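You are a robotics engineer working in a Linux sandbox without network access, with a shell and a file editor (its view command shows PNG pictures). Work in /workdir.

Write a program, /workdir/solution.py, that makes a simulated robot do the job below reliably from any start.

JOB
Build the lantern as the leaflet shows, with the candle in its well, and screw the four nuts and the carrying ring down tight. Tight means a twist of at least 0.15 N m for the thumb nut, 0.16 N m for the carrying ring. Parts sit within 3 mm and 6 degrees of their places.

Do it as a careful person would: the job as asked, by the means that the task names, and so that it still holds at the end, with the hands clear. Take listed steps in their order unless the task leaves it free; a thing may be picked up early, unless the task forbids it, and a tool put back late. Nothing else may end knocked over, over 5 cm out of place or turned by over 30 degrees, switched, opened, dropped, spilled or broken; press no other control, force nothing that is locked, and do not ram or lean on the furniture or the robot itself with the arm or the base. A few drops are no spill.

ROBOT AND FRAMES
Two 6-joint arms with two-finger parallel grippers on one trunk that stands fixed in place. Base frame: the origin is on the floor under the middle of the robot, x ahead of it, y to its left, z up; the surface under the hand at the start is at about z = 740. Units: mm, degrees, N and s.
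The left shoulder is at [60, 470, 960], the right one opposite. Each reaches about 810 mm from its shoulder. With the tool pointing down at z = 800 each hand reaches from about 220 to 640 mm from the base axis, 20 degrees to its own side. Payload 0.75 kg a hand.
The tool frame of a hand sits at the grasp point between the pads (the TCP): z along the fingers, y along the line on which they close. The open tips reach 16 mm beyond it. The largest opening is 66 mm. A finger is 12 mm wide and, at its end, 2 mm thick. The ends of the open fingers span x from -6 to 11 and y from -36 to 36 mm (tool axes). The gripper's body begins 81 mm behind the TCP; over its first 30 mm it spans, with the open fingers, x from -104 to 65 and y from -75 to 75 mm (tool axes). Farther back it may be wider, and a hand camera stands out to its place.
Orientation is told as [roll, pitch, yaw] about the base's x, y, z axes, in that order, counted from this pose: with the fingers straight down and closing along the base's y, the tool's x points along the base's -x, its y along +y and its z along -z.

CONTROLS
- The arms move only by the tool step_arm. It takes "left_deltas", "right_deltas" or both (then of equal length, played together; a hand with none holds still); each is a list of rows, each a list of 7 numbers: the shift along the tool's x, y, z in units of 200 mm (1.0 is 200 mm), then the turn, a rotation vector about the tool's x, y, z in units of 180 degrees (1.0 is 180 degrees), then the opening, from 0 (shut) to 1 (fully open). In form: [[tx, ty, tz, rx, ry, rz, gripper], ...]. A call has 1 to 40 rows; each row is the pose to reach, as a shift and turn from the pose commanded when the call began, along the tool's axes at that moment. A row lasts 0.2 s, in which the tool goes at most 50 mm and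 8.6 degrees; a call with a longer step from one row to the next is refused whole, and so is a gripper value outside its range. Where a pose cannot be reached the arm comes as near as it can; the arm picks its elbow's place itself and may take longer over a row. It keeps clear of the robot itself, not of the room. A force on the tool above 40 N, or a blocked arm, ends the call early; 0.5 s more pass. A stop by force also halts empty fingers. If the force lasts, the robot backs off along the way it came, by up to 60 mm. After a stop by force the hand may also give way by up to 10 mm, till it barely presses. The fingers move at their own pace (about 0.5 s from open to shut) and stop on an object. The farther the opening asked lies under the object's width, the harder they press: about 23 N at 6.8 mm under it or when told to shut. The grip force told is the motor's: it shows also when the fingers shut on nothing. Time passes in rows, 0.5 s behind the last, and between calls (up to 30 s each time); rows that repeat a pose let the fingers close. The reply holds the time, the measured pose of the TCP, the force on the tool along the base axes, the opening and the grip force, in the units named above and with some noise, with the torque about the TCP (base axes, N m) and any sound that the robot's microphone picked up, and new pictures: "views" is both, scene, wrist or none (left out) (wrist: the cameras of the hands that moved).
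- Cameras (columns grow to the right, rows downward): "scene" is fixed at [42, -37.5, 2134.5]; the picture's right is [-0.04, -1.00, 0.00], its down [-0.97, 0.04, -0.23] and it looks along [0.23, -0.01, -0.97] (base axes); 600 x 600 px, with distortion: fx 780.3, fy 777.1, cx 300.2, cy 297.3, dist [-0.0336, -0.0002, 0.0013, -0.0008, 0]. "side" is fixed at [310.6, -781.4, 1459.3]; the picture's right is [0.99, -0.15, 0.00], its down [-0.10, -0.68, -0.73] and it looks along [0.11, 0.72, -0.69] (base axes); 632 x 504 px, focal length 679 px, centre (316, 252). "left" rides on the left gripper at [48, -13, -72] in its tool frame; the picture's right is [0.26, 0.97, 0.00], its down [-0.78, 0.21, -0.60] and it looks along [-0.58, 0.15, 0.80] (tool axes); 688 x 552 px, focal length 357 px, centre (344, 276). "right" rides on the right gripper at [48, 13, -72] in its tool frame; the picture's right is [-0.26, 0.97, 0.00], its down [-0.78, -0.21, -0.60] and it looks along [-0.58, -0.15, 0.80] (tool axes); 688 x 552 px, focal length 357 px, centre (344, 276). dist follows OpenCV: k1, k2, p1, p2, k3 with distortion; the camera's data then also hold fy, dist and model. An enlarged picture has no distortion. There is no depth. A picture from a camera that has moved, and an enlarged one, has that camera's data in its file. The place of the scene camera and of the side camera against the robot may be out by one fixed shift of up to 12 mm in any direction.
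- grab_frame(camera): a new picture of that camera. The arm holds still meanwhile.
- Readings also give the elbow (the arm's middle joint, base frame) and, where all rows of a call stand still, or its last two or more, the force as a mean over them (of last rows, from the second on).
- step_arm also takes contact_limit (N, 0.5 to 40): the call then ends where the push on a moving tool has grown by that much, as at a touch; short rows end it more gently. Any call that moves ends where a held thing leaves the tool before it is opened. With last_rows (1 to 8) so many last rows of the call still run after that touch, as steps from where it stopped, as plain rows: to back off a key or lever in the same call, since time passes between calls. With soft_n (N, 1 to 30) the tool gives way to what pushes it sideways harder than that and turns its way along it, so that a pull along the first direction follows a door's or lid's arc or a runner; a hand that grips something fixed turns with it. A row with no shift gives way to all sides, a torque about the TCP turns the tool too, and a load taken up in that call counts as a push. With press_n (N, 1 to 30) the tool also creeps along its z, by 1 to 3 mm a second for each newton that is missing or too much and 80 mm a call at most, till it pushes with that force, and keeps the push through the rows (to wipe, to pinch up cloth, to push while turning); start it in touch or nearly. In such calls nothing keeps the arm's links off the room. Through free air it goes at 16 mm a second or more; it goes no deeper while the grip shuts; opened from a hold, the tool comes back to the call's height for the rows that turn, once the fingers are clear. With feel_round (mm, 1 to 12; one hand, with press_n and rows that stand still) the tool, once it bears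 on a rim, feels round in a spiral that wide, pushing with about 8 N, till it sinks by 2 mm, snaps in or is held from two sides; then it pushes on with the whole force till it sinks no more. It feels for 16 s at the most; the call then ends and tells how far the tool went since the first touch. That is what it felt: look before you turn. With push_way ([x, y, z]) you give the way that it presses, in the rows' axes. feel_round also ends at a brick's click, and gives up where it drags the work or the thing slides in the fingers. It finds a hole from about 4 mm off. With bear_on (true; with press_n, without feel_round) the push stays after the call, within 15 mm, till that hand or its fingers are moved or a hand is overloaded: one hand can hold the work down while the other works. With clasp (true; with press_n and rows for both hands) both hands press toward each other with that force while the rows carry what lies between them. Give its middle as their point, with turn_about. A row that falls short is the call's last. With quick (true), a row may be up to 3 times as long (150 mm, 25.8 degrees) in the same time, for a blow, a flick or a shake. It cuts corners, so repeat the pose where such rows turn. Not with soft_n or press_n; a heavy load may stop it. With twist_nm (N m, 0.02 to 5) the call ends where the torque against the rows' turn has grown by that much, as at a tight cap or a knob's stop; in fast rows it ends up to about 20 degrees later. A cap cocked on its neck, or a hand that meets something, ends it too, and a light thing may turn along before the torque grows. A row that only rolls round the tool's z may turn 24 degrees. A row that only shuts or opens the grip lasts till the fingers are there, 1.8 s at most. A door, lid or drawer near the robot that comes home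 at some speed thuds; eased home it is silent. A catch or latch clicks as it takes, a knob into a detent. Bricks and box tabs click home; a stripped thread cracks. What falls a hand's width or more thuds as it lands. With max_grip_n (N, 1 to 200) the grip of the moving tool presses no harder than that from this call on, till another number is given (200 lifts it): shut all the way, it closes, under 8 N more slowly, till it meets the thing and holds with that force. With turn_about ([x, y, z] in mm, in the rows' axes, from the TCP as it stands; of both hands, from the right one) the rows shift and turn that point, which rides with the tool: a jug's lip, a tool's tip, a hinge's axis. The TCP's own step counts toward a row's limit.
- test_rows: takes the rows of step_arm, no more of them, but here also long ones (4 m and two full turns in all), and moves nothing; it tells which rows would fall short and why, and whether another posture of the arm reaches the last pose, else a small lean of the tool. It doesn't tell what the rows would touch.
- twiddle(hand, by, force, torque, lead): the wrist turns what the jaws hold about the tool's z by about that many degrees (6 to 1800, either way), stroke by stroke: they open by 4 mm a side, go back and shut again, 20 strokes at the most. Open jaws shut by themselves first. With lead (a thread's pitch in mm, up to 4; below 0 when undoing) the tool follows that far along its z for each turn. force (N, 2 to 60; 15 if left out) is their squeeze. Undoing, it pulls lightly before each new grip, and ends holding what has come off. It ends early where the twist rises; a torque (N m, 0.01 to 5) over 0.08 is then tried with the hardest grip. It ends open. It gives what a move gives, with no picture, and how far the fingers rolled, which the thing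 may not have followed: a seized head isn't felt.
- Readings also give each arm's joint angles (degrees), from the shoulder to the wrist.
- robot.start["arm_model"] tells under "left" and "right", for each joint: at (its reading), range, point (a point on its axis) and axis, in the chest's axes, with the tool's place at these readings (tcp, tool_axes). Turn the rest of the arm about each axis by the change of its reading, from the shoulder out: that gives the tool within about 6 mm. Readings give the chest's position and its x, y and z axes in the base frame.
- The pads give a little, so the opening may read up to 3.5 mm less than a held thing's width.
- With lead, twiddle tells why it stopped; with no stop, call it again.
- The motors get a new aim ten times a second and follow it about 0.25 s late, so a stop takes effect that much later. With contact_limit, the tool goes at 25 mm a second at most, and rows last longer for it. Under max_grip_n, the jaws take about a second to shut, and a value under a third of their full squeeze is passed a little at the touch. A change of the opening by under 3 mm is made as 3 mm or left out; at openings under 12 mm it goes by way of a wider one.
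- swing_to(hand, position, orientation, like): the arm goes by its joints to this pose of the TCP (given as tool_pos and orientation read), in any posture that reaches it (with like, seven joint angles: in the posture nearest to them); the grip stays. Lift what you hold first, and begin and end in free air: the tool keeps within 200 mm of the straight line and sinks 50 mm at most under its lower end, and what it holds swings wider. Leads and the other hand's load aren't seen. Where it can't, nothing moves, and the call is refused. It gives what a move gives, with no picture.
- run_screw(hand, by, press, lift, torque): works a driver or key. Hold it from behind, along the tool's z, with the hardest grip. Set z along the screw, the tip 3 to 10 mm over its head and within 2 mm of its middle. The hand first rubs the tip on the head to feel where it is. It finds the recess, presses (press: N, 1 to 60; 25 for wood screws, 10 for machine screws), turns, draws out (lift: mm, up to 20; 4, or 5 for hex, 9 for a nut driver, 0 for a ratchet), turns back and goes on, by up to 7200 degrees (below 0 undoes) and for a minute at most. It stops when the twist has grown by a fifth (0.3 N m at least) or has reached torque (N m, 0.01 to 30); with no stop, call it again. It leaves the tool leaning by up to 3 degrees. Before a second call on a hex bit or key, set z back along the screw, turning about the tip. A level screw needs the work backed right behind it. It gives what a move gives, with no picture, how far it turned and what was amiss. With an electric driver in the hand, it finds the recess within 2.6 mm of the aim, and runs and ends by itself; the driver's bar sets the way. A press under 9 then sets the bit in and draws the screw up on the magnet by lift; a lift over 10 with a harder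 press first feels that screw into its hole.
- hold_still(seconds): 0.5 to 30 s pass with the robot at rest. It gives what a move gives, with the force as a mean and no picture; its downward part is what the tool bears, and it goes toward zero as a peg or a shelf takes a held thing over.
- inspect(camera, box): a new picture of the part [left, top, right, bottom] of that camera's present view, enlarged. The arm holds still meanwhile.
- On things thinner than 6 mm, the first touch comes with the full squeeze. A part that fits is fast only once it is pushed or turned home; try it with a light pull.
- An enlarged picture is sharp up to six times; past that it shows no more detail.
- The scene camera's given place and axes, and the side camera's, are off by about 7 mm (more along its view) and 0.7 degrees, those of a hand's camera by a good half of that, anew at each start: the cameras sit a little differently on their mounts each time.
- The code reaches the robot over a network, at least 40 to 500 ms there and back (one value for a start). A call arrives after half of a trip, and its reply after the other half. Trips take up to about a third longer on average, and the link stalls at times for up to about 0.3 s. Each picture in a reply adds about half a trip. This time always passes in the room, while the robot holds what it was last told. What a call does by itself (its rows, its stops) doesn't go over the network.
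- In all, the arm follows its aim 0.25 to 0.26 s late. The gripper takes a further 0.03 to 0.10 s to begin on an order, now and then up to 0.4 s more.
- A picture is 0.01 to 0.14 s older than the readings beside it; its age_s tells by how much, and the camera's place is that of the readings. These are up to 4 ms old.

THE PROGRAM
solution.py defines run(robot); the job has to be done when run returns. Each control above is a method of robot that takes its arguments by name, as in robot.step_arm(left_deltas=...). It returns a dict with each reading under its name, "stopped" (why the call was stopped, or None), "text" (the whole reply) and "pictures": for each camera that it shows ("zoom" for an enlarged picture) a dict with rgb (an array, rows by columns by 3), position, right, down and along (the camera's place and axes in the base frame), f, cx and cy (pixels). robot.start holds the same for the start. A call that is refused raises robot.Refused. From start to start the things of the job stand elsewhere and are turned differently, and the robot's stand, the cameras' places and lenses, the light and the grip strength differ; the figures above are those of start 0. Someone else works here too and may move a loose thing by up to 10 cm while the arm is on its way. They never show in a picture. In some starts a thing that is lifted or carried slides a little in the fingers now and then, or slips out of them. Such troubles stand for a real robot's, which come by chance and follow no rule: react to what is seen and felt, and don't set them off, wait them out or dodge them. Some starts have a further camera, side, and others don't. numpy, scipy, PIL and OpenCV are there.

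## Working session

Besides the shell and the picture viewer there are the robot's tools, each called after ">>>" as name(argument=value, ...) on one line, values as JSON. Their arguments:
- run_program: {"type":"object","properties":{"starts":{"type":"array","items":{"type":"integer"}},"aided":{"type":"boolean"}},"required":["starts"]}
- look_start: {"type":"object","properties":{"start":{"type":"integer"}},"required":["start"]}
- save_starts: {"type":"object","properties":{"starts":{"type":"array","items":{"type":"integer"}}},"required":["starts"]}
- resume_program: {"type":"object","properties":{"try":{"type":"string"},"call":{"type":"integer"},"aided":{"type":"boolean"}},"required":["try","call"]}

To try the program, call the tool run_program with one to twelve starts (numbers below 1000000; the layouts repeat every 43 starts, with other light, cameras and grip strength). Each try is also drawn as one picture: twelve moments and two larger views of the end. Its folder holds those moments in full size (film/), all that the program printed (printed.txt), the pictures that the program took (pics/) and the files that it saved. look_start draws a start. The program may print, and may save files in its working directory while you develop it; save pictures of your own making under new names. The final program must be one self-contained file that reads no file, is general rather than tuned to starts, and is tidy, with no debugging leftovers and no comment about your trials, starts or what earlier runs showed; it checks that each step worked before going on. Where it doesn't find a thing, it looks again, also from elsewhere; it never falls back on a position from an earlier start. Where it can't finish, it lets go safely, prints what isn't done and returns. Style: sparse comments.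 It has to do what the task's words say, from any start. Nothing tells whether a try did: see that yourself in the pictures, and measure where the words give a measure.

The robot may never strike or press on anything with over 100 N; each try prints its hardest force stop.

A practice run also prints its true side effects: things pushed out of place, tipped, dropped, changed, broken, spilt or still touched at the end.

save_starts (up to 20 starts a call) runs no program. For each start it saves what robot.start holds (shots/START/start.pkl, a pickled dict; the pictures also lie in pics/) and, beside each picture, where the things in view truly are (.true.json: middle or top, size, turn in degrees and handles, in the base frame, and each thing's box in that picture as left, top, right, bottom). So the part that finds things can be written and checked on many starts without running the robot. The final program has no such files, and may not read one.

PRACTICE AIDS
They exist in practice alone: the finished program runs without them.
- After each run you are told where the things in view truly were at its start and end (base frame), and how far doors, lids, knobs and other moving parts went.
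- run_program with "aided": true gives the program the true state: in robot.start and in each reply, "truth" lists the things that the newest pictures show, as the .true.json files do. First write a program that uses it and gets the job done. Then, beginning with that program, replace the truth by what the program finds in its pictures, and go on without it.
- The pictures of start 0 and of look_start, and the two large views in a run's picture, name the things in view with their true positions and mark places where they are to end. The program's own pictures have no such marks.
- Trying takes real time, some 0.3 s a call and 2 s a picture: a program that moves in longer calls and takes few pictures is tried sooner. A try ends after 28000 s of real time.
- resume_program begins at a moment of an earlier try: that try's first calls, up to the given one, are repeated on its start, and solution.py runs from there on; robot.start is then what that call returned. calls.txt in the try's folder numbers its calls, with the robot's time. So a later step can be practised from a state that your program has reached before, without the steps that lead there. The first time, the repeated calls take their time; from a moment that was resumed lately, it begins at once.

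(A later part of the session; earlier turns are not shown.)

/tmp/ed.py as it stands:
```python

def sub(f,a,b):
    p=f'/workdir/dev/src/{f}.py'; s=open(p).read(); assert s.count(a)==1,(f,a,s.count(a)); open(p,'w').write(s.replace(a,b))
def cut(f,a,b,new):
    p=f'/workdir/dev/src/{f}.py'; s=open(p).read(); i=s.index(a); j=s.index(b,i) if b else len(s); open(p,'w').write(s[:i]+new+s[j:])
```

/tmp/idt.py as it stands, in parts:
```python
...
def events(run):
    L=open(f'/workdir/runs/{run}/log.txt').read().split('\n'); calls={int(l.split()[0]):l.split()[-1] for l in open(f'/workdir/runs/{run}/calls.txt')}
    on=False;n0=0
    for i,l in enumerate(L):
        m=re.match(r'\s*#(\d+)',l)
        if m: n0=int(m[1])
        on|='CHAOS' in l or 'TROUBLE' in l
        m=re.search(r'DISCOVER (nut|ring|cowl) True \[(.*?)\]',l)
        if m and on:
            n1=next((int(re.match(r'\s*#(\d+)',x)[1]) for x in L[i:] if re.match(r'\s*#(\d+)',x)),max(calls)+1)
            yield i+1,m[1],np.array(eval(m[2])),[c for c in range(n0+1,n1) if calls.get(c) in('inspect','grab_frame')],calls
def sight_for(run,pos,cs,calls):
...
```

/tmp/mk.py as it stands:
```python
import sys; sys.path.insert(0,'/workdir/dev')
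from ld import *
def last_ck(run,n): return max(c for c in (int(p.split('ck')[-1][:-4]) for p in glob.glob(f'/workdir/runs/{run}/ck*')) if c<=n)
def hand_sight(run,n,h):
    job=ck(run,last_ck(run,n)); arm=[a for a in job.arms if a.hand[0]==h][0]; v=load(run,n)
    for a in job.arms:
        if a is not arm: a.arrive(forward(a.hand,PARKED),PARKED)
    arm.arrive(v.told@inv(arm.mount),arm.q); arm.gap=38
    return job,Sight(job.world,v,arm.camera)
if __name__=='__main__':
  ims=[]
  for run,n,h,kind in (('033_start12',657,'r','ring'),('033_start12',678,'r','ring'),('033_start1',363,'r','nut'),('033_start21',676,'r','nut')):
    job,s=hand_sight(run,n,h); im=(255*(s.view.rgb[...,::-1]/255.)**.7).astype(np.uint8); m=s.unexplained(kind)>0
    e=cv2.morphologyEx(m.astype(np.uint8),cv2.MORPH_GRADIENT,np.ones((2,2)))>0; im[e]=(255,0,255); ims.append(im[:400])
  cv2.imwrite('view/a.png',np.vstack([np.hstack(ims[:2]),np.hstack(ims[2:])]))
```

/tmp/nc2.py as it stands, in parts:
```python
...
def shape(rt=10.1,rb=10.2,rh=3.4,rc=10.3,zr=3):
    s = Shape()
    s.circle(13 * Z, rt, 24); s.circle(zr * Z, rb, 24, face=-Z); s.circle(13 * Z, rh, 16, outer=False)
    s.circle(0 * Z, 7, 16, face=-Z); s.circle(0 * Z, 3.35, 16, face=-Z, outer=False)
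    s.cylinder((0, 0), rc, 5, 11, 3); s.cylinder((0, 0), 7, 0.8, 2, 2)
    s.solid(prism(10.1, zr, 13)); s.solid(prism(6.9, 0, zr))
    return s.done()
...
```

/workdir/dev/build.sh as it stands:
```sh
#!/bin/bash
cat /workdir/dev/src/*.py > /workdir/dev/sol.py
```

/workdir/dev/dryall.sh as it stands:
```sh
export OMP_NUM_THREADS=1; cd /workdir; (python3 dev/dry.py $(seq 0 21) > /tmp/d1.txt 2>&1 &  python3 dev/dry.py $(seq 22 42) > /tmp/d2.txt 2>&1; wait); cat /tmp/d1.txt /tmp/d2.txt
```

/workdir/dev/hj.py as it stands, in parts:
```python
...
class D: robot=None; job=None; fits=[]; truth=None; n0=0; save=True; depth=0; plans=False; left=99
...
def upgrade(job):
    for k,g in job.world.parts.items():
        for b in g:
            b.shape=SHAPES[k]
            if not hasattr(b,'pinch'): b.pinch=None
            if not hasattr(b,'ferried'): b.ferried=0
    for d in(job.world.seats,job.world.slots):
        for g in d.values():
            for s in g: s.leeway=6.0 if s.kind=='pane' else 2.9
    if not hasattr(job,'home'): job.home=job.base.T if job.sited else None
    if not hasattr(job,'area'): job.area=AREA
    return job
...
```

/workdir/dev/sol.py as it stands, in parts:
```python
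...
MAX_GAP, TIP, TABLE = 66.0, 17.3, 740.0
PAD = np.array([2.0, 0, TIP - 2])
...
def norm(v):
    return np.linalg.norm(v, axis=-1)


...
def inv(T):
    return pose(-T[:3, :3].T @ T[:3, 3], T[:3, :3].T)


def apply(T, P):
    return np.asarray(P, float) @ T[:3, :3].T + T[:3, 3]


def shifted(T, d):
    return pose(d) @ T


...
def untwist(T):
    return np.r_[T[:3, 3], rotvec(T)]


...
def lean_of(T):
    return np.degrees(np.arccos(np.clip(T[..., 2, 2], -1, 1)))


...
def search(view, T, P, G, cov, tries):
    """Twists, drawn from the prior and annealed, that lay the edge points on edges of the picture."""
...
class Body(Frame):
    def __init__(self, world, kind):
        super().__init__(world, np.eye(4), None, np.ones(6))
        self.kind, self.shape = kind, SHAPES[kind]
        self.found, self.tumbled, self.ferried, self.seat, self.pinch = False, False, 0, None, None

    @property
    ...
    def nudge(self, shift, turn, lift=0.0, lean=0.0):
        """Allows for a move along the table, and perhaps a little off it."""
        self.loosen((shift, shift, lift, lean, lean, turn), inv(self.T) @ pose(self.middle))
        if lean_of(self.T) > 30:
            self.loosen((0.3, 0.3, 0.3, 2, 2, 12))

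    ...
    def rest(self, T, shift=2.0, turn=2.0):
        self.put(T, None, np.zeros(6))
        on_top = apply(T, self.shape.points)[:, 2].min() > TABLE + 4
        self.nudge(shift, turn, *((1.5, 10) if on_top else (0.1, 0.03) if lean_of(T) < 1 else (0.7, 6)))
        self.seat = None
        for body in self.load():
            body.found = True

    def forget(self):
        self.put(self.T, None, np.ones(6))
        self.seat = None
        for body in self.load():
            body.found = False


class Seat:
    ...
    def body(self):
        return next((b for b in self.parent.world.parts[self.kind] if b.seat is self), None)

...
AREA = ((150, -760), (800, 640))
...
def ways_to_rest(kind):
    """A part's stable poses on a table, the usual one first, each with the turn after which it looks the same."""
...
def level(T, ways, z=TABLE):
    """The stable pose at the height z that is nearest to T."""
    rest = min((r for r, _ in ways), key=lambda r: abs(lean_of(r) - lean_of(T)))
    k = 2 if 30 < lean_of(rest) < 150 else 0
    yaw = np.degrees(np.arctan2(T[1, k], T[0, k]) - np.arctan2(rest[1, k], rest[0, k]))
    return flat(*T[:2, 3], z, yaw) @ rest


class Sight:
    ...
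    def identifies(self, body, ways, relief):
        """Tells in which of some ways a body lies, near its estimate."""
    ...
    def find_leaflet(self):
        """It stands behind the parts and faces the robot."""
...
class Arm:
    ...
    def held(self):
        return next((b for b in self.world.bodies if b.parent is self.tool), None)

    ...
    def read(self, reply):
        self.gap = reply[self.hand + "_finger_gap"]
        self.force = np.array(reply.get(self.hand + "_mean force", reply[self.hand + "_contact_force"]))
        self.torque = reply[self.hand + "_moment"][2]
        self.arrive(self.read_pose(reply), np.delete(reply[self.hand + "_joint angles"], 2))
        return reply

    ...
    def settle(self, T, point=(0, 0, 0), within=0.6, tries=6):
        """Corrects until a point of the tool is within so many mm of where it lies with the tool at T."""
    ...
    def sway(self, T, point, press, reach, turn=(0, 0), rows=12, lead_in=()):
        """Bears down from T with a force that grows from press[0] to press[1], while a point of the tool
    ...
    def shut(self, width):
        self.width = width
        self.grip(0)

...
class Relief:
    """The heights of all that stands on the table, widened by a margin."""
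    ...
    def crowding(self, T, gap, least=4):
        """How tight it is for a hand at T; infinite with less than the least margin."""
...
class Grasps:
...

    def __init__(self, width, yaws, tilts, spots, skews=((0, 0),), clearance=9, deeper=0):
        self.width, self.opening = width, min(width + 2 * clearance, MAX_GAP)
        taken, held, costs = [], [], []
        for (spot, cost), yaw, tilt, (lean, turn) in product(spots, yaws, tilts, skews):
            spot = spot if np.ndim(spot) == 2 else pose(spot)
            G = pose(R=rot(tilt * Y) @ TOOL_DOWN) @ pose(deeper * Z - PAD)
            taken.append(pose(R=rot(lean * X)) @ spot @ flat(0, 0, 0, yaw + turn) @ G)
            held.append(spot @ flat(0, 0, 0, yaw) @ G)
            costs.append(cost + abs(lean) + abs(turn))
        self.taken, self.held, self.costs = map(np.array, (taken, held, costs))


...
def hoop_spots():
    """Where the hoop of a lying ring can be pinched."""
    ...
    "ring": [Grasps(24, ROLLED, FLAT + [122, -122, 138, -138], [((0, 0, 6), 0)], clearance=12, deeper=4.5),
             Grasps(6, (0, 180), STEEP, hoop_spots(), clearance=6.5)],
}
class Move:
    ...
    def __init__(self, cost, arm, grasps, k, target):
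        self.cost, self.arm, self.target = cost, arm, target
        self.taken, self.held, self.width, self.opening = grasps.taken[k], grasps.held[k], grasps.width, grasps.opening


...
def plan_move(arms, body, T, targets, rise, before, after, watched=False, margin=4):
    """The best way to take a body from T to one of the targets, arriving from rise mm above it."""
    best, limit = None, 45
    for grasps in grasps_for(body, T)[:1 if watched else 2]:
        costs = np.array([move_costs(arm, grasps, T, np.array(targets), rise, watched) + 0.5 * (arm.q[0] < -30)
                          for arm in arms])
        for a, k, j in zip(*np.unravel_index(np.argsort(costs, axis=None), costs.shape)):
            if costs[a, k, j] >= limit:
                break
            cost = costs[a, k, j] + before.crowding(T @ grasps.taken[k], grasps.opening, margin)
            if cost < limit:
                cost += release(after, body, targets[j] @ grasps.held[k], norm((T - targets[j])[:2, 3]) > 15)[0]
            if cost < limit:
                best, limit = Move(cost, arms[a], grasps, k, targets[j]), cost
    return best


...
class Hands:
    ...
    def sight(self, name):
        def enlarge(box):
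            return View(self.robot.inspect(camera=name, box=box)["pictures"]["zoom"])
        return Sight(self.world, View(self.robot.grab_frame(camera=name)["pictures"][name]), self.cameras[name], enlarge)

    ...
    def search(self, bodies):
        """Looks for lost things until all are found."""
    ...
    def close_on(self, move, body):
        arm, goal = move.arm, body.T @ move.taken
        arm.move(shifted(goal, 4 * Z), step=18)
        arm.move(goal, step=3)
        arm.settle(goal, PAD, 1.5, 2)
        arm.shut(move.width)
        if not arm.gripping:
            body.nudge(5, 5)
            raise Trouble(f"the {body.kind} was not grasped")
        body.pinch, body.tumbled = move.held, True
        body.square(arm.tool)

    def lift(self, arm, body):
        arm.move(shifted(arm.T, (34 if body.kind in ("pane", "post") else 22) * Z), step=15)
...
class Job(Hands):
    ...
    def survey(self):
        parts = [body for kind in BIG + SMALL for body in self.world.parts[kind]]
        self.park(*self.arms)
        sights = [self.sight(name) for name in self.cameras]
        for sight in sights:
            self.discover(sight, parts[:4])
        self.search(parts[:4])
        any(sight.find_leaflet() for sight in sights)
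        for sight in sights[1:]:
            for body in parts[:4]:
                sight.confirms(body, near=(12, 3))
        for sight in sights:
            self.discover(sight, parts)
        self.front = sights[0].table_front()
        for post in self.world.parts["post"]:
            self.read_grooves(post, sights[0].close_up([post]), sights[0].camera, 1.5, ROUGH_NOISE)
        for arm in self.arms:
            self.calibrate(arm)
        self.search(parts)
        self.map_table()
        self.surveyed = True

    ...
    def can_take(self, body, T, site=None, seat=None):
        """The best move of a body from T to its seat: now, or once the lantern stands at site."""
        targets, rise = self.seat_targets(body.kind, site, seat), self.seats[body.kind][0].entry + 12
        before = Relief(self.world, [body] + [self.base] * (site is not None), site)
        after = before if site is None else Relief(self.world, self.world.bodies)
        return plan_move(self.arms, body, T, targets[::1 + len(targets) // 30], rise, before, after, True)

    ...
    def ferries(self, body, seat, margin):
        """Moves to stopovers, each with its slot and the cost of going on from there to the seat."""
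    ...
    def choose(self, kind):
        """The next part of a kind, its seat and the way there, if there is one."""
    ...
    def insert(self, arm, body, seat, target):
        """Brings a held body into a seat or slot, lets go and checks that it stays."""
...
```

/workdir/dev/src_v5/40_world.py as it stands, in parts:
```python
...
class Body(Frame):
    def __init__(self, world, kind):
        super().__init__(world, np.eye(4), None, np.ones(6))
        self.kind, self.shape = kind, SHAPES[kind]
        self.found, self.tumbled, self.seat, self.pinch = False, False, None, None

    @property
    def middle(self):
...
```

```bash
cd /workdir && python3 - <<'E'
exec(open('/tmp/ed.py').read())
sub('80_job','''        any(sight.find_leaflet() for sight in sights)
''','''        P = np.vstack([apply(body.T, body.shape.points) for body in parts[:4]])[:, :2]
        self.area = np.clip((P.min(0) - 190, P.max(0) + 190), *AREA)
        any(sight.find_leaflet() for sight in sights)
''')
sub('70_hands','''        arm.move(shifted(goal, 4 * Z), step=18)
        arm.move(goal, step=3)
        arm.settle(goal, PAD, 1.5, 2)
        arm.shut(move.width)
        if not arm.gripping:
            body.nudge(5, 5)
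''','''        arm.move(shifted(goal, 4 * Z), step=18)
        if arm.force[2] < 15:
            arm.move(goal, step=3)
            arm.settle(goal, PAD, 1.5, 2)
            if move.press:
                arm.sway(goal, PAD, (move.press, move.press), (0, 0), rows=2)
            arm.shut(move.width)
        if not arm.gripping:
            body.nudge(5, 5)
            body.fumbles.append(goal)
''')
sub('60_plan','''clearance=9, deeper=0):
        self.width, self.opening = width, min(width + 2 * clearance, MAX_GAP)
''','''clearance=9, deeper=0, press=0):
        self.width, self.opening, self.press = width, min(width + 2 * clearance, MAX_GAP), press
''')
sub('60_plan','hoop_spots(), clearance=6.5)','hoop_spots(), clearance=6.5, press=4)')
sub('60_plan','''        self.taken, self.held, self.width, self.opening = grasps.taken[k], grasps.held[k], grasps.width, grasps.opening
''','''        self.taken, self.held = grasps.taken[k], grasps.held[k]
        self.width, self.opening, self.press = grasps.width, grasps.opening, grasps.press
''')
sub('60_plan','''            cost = costs[a, k, j] + before.crowding(T @ grasps.taken[k], grasps.opening, margin)
''','''            pick = T @ grasps.taken[k]
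            cost = costs[a, k, j] + before.crowding(pick, grasps.opening, margin)
            cost += 5 * sum(norm(untwist(inv(failed) @ pick)) < 25 for failed in body.fumbles)
''')
sub('40_world','''        self.found, self.tumbled, self.ferried, self.seat, self.pinch = False, False, 0, None, None
''','''        self.found, self.tumbled, self.seat, self.pinch = False, False, None, None
        self.ferried, self.fumbles = 0, []
''')
E
sed -i "s/            if not hasattr(b,'ferried'): b.ferried=0/            if not hasattr(b,'ferried'): b.ferried=0\n            if not hasattr(b,'fumbles'): b.fumbles=[]/" dev/hj.py; bash dev/build.sh
python3 - <<'E'
# force after the first descent move of close_on, over the logged runs
import glob,re,numpy as np
F=[]
for f in glob.glob('/workdir/runs/03[1258]*/log.txt'):
    L=open(f).read().split('\n')
    for i,l in enumerate(L):
        if l.strip().startswith('PLAN'):
            j=next((j for j in range(i,min(i+12,len(L))) if 'LOOK' in L[j]),None)
            if j is None: continue
            k=j
            while 'LOOK' in L[k]: k+=1
            m=re.search(r'^#\d+ .* F\[(.*?)\]',L[k])
            if m: F.append((eval(m[1])[2],f[14:25],l.split()[1],L[k][:6]))
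F.sort(reverse=True); print(len(F),F[:12])
E
cat > /tmp/t82.py <<'E'
import sys; sys.path.insert(0,'/tmp')
from idt import *
run='038_start82'; calls={int(l.split()[0]):l.split()[-1] for l in open(f'/workdir/runs/{run}/calls.txt')}
for cs in ([144],[146],[169],[171],[173],[175],[208],[242],[150,151],[150,152]):
    pos=np.array([243,-64,749.])
    try: job,s,c=sight_for(run,pos,cs,calls)
    except Exception as e: print(cs,repr(e)); continue
    w=job.world; body=min(w.parts['nut'],key=lambda b:norm(b.p-(186,33,740))); ways=ways_to_rest('nut')
    body.forget(); relief=Relief(w,w.parts['leaflet']); body.rest(shifted(ways[0][0],pos-apply(ways[0][0],body.shape.middle))); D.fits=[]
    ok=s.identifies(body,ways,relief); by={}
    for sc,T,z in D.rank: by.setdefault(int(round(lean_of(level(T,ways)))),round(float(sc),2))
    print(cs,ok,by,np.round(body.middle),np.round(body.T[:3,2],2),*map(fs,D.fits))
    if ok and cs==[146]:
        D.job=job
        for b,seat,move in [job.choose('nut')]: print(b is body)
        m=job.can_take(body,body.T); print('direct',m and m.cost)
        for m,slot,on in job.ferries(body,None,4): print('ferry',round(m.cost,1),round(on,1),round(180-lean_of(body.T@m.taken)),round(180-lean_of(m.target@m.held)),round(lean_of(m.target)))
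E
python3 /tmp/t82.py
```

```text
696 [(22.4, '038_start46', 'nut', '#45 [1'), (2.6, '038_start58', 'ring', '#1061 '), (2.6, '031_start17', 'nut', '#425 ['), (2.5, '038_start74', 'nut', '#471 ['), (2.5, '031_start7/', 'post', '#798 ['), (2.5, '031_start17', 'post', '#145 ['), (2.4, '038_start80', 'post', '#190 ['), (2.4, '035_start26', 'roof', '#370 ['), (2.4, '032_start12', 'candle', '#201 ['), (2.4, '031_start7/', 'post', '#365 ['), (2.3, '035_start25', 'post', '#166 ['), (2.3, '035_start25', 'pane', '#373 [')]
[144] True {46: 1.48, 90: 1.29, 0: 1.21, 180: 1.18} [243. -65. 749.] [-0.62  0.36  0.69] nut:0.68/37
[146] True {46: 1.73, 180: 1.41, 0: 1.38, 90: 1.36} [242. -65. 749.] [-0.63  0.34  0.69] nut:0.89/57
False
direct 6.062553822047282
ferry 4.0 1.1 9 43 12
ferry 3.6 0.6 9 43 12
ferry 5.2 0.6 9 43 12
ferry 5.1 4.7 9 43 12
[169] True {46: 1.8, 0: 1.53, 90: 1.52, 180: 1.47} [244. -65. 749.] [-0.64  0.33  0.69] nut:0.90/60
[171] True {46: 1.77, 180: 1.48, 0: 1.42, 90: 1.39} [244. -65. 749.] [-0.63  0.35  0.69] nut:0.93/60
[173] True {46: 1.8, 90: 1.55, 0: 1.47, 180: 1.41} [244. -65. 749.] [-0.63  0.34  0.69] nut:0.91/64
[175] True {46: 1.56, 90: 1.22, 180: 1.14, 0: 1.13} [244. -65. 749.] [-0.62  0.36  0.69] nut:0.67/45
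[208] True {46: 1.54, 0: 1.32, 90: 1.16, 180: 1.15} [243. -64. 749.] [-0.64  0.33  0.69] nut:0.87/55
[242] True {46: 1.53, 90: 1.31, 0: 1.25, 180: 1.25} [246. -66. 749.] [-0.64  0.33  0.69] nut:0.67/39
[150, 151] True {46: 1.75, 0: 1.39, 90: 1.3, 180: 1.29} [243. -65. 749.] [-0.64  0.34  0.69] nut:0.90/61
[150, 152] True {46: 1.75, 0: 1.38, 180: 1.33, 90: 1.29} [243. -65. 749.] [-0.64  0.34  0.69] nut:0.92/61
```

```bash
cd /workdir && sed -i 's/if arm.force\[2\] < 15:/if arm.force[2] < 10:/' dev/src/70_hands.py && bash dev/build.sh && timeout 500 python3 /tmp/idt.py $(ls runs | grep 034_) 2>&1 | grep -v " ring " | cut -c1-170
```

```text
0 start16 288 cowl [447. 316. 748.] zoom True {0: 1.84, 180: 1.82} [447. 316. 748.] cowl:0.98/64 0.3s
1 start16 344 nut [ 268. -198.  746.] zoom True {0: 1.63, 46: 1.59, 180: 1.52, 90: 1.32} [ 268. -198.  746.] nut:0.88/52 5.9s
2 start16 401 nut [332. -46. 894.] zoom True {0: 1.42, 46: 1.41, 90: 1.14, 180: 1.11} [333. -47. 894.] nut:0.82/44 6.7s
3 start16 457 nut [489. -96. 746.] zoom True {0: 1.61, 46: 1.51, 180: 1.41, 90: 1.4} [489. -96. 746.] nut:0.88/56 5.9s
4 start16 513 nut [314.  28. 894.] zoom True {0: 1.45, 46: 1.41, 180: 1.17, 90: 1.04} [316.  30. 886.] nut:0.88/41 6.5s
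27 start20 325 cowl [ 300. -181.  748.] zoom True {0: 1.79, 180: 1.69} [ 300. -181.  748.] cowl:0.97/60 0.2s
28 start20 380 nut [ 350. -225.  746.] zoom True {0: 1.59, 46: 1.57, 180: 1.42, 90: 1.25} [ 349. -225.  746.] nut:0.75/55 5.3s
29 start20 435 nut [248. -24. 893.] zoom False {0: 1.26, 46: 1.14, 180: 0.99, 90: 0.94} [244. -26. 893.] nut:0.00/0! 5.5s
30 start20 471 nut [ 611. -408.  746.] hand True {0: 1.64, 90: 1.41, 46: 1.38, 180: 1.38} [ 611. -408.  746.] nut:0.80/56 5.7s
31 start20 505 nut [ 524. -292.  746.] zoom True {180: 1.73, 0: 1.55, 46: 1.47, 90: 1.33} [ 524. -292.  746.] nut:0.96/76 5.2s
32 start20 533 nut [333.   0. 893.] zoom True {0: 1.52, 46: 1.19, 180: 1.11, 90: 1.08} [333.   0. 893.] nut:0.98/44 5.0s
35 start24 305 cowl [ 315. -209.  748.] zoom True {0: 1.86, 180: 1.84} [ 315. -209.  748.] cowl:1.00/63 0.2s
36 start24 361 nut [ 265. -375.  746.] zoom True {0: 1.76, 46: 1.66, 90: 1.45, 180: 1.36} [ 265. -375.  746.] nut:0.88/57 4.8s
37 start24 415 nut [332.   8. 893.] zoom True {0: 1.43, 46: 1.32, 180: 1.24, 90: 1.13} [331.   8. 893.] nut:0.84/44 5.6s
38 start24 445 nut [ 292. -155.  750.] zoom False {90: 1.53, 46: 1.28, 180: 1.21, 0: 1.18} [ 293. -156.  750.] nut:0.57/65! 5.0s
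39 start24 501 nut [303. -58. 894.] zoom True {0: 1.42, 46: 1.34, 180: 1.19, 90: 1.11} [302. -58. 894.] nut:0.84/45 5.4s
57 start9 284 cowl [270. 409. 748.] zoom True {0: 1.86, 180: 1.82} [269. 409. 748.] cowl:1.00/63 0.2s
58 start9 337 nut [ 291. -146.  746.] zoom True {46: 1.64, 0: 1.64, 180: 1.46, 90: 1.3} [ 292. -145.  749.] nut:0.86/56 5.4s
59 start9 393 nut [329. -36. 894.] zoom True {0: 1.32, 46: 1.28, 180: 1.17, 90: 1.11} [328. -36. 894.] nut:0.73/44 5.9s
60 start9 452 nut [546. 142. 746.] zoom True {0: 1.71, 46: 1.56, 90: 1.44, 180: 1.43} [546. 142. 746.] nut:0.84/56 5.4s
61 start9 486 nut [314.  34. 894.] zoom True {46: 1.36, 0: 1.26, 90: 1.13} [317.  41. 888.] nut:0.76/50 4.9s
62 start9 522 nut [576. 122. 746.] hand True {180: 1.79, 46: 1.52, 0: 1.52, 90: 1.37} [576. 122. 746.] nut:0.93/75 5.4s
```

```bash
cd /workdir && bash dev/dryall.sh 2>&1 | grep -c " B\|: B"; bash dev/dryall.sh 2>&1 | grep -i "fail\|error\|trace\|cannot" | head
```

```text
41
```

```bash
cd /workdir && cat solution.py | head -5 && grep -n "fumbles\|46, 0, 0\|move.press\|190" dev/sol.py && cat dev/dryall.sh && ls -la /tmp/dry* 2>/dev/null; ls runs | tail -3
```

```text
import sys; sys.path.insert(0,'/workdir/dev')
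from hj import *
def run(robot):
    D.left=12
    finish(begin(robot))
687:        self.ferried, self.fumbles = 0, []
973:             "nut": [((0, 0, 0), 0), ((180, 0, 0), 0), ((90, 0, 0), 360), ((46, 0, 0), 360)]}
1587:            cost += 5 * sum(norm(untwist(inv(failed) @ pick)) < 25 for failed in body.fumbles)
1815:        points = sorted(grid((240, -520), (660, 460), 190).reshape(-1, 3), key=lambda point: norm(point - last))
1919:            if move.press:
1920:                arm.sway(goal, PAD, (move.press, move.press), (0, 0), rows=2)
1924:            body.fumbles.append(goal)
1982:        self.area = np.clip((P.min(0) - 190, P.max(0) + 190), *AREA)
export OMP_NUM_THREADS=1; cd /workdir; (python3 dev/dry.py $(seq 0 21) > /tmp/d1.txt 2>&1 &  python3 dev/dry.py $(seq 22 42) > /tmp/d2.txt 2>&1; wait); cat /tmp/d1.txt /tmp/d2.txt
038_start80
038_start81
038_start82
```

```bash
cd /workdir && bash dev/dryall.sh 2>&1 | cut -c1-120
```

```text
0: f-nut f-nut f-ring B300,-23,0 c4 l16 pane:l9/31 10s
1: f-ring B300,-2,75 c5 l16 8s
2*: f-nut B290,7,75 c5 l16 f-ring 10s
3: f-nut B300,-36,0 c4 l16 pane:l12/31 cowl:r7/39 7s
4: f-candle f-ring B330,33,0 c5 l16 post:r9/31 nut:r12/39 8s
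5: f-cowl B270,-18,0 c6 l16 7s
6: f-candle f-nut B310,12,0 c7 l16 post:r10/31 nut:r10/39 7s
7: f-ring B380,98,0 c9 l36 post:r9/39 post:r9/39 f-post f-post f-candle roof:r8/31 nut:r7/31 nut:l8/31 10s
8: B320,-30,0 c4 l16 pane:l11/31 6s
9: f-ring B290,-12,0 c4 l16 8s
10: f-nut f-candle f-ring 10s
11: B320,-19,75 c10 l36 f-candle 9s
12: B310,-27,0 c6 l16 pane:l12/31 5s
13: f-cowl f-ring B320,-61,0 c9 l36 pane:r8/22 13s
14: f-nut f-nut B330,-14,0 c7 l16 f-ring 9s
15: B330,9,0 c6 l16 f-ring 6s
16: f-nut B290,-6,0 c6 l16 8s
17: f-nut B320,-37,0 c10 l36 pane:l13/39 nut:r9/39 8s
18: f-candle f-nut B310,-81,0 c10 l36 11s
19*: f-candle pane:r8/22 pane:r10/31 pane:l7/22 7s
20: f-cowl f-nut B300,-21,0 c6 l16 f-ring 12s
21: f-nut B320,-16,0 c4 l16 f-ring 7s
22: f-nut f-nut B290,-11,0 c7 l16 10s
23: f-cowl f-ring B320,-122,75 c5 l16 f-candle pane:l8/22 13s
24: f-cowl f-nut B290,7,75 c6 l16 f-ring 10s
25: f-nut f-ring B300,-13,75 c5 l16 ring:r17/14 11s
26: B300,-30,0 c4 l16 pane:l10/31 f-ring 7s
27*: B290,-3,0 c6 l16 f-ring 7s
28: B400,-112,75 c8 l16 f-candle pane:r18/31 pane:l9/31 f-pane pane:r19/31 f-pane pane:l10/31 cowl:l7/39 nut:r8/39 nut:r
29: f-nut f-nut B330,-57,75 c5 l16 pane:l8/31 pane:l14/39 8s
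30: B310,-22,75 c5 l16 f-candle 8s
31: B330,-26,75 c6 l16 f-cowl 8s
32: B310,-21,75 c5 l16 7s
33: f-cowl f-nut B320,-25,0 c6 l16 pane:l12/31 10s
34: f-cowl B300,1,75 c5 l16 7s
35: f-candle f-nut B320,21,0 c6 l16 post:r8/22 7s
36: B290,-34,0 c5 l16 pane:l11/31 f-ring 7s
37: f-candle f-nut f-nut B300,-32,0 c6 l16 pane:l10/31 f-ring 11s
38: f-nut f-nut B300,-10,75 c11 l36 13s
39: f-nut f-nut f-ring B280,-15,0 c5 l16 f-ring 12s
40: f-nut f-nut B330,-104,75 c6 l16 f-candle pane:l8/22 13s
41: f-cowl f-ring B370,-18,0 c9 l16 post:r8/22 pane:l15/39 10s
42*: f-nut B290,2,0 c4 l16 f-ring 11s
```

```bash
cd /workdir && rm -rf dev/src_v10 && cp -r dev/src dev/src_v10 && cp dev/sol.py solution.py && python3 -m pyflakes solution.py 2>&1 | head
```

```text
python3.13: No module named pyflakes
```

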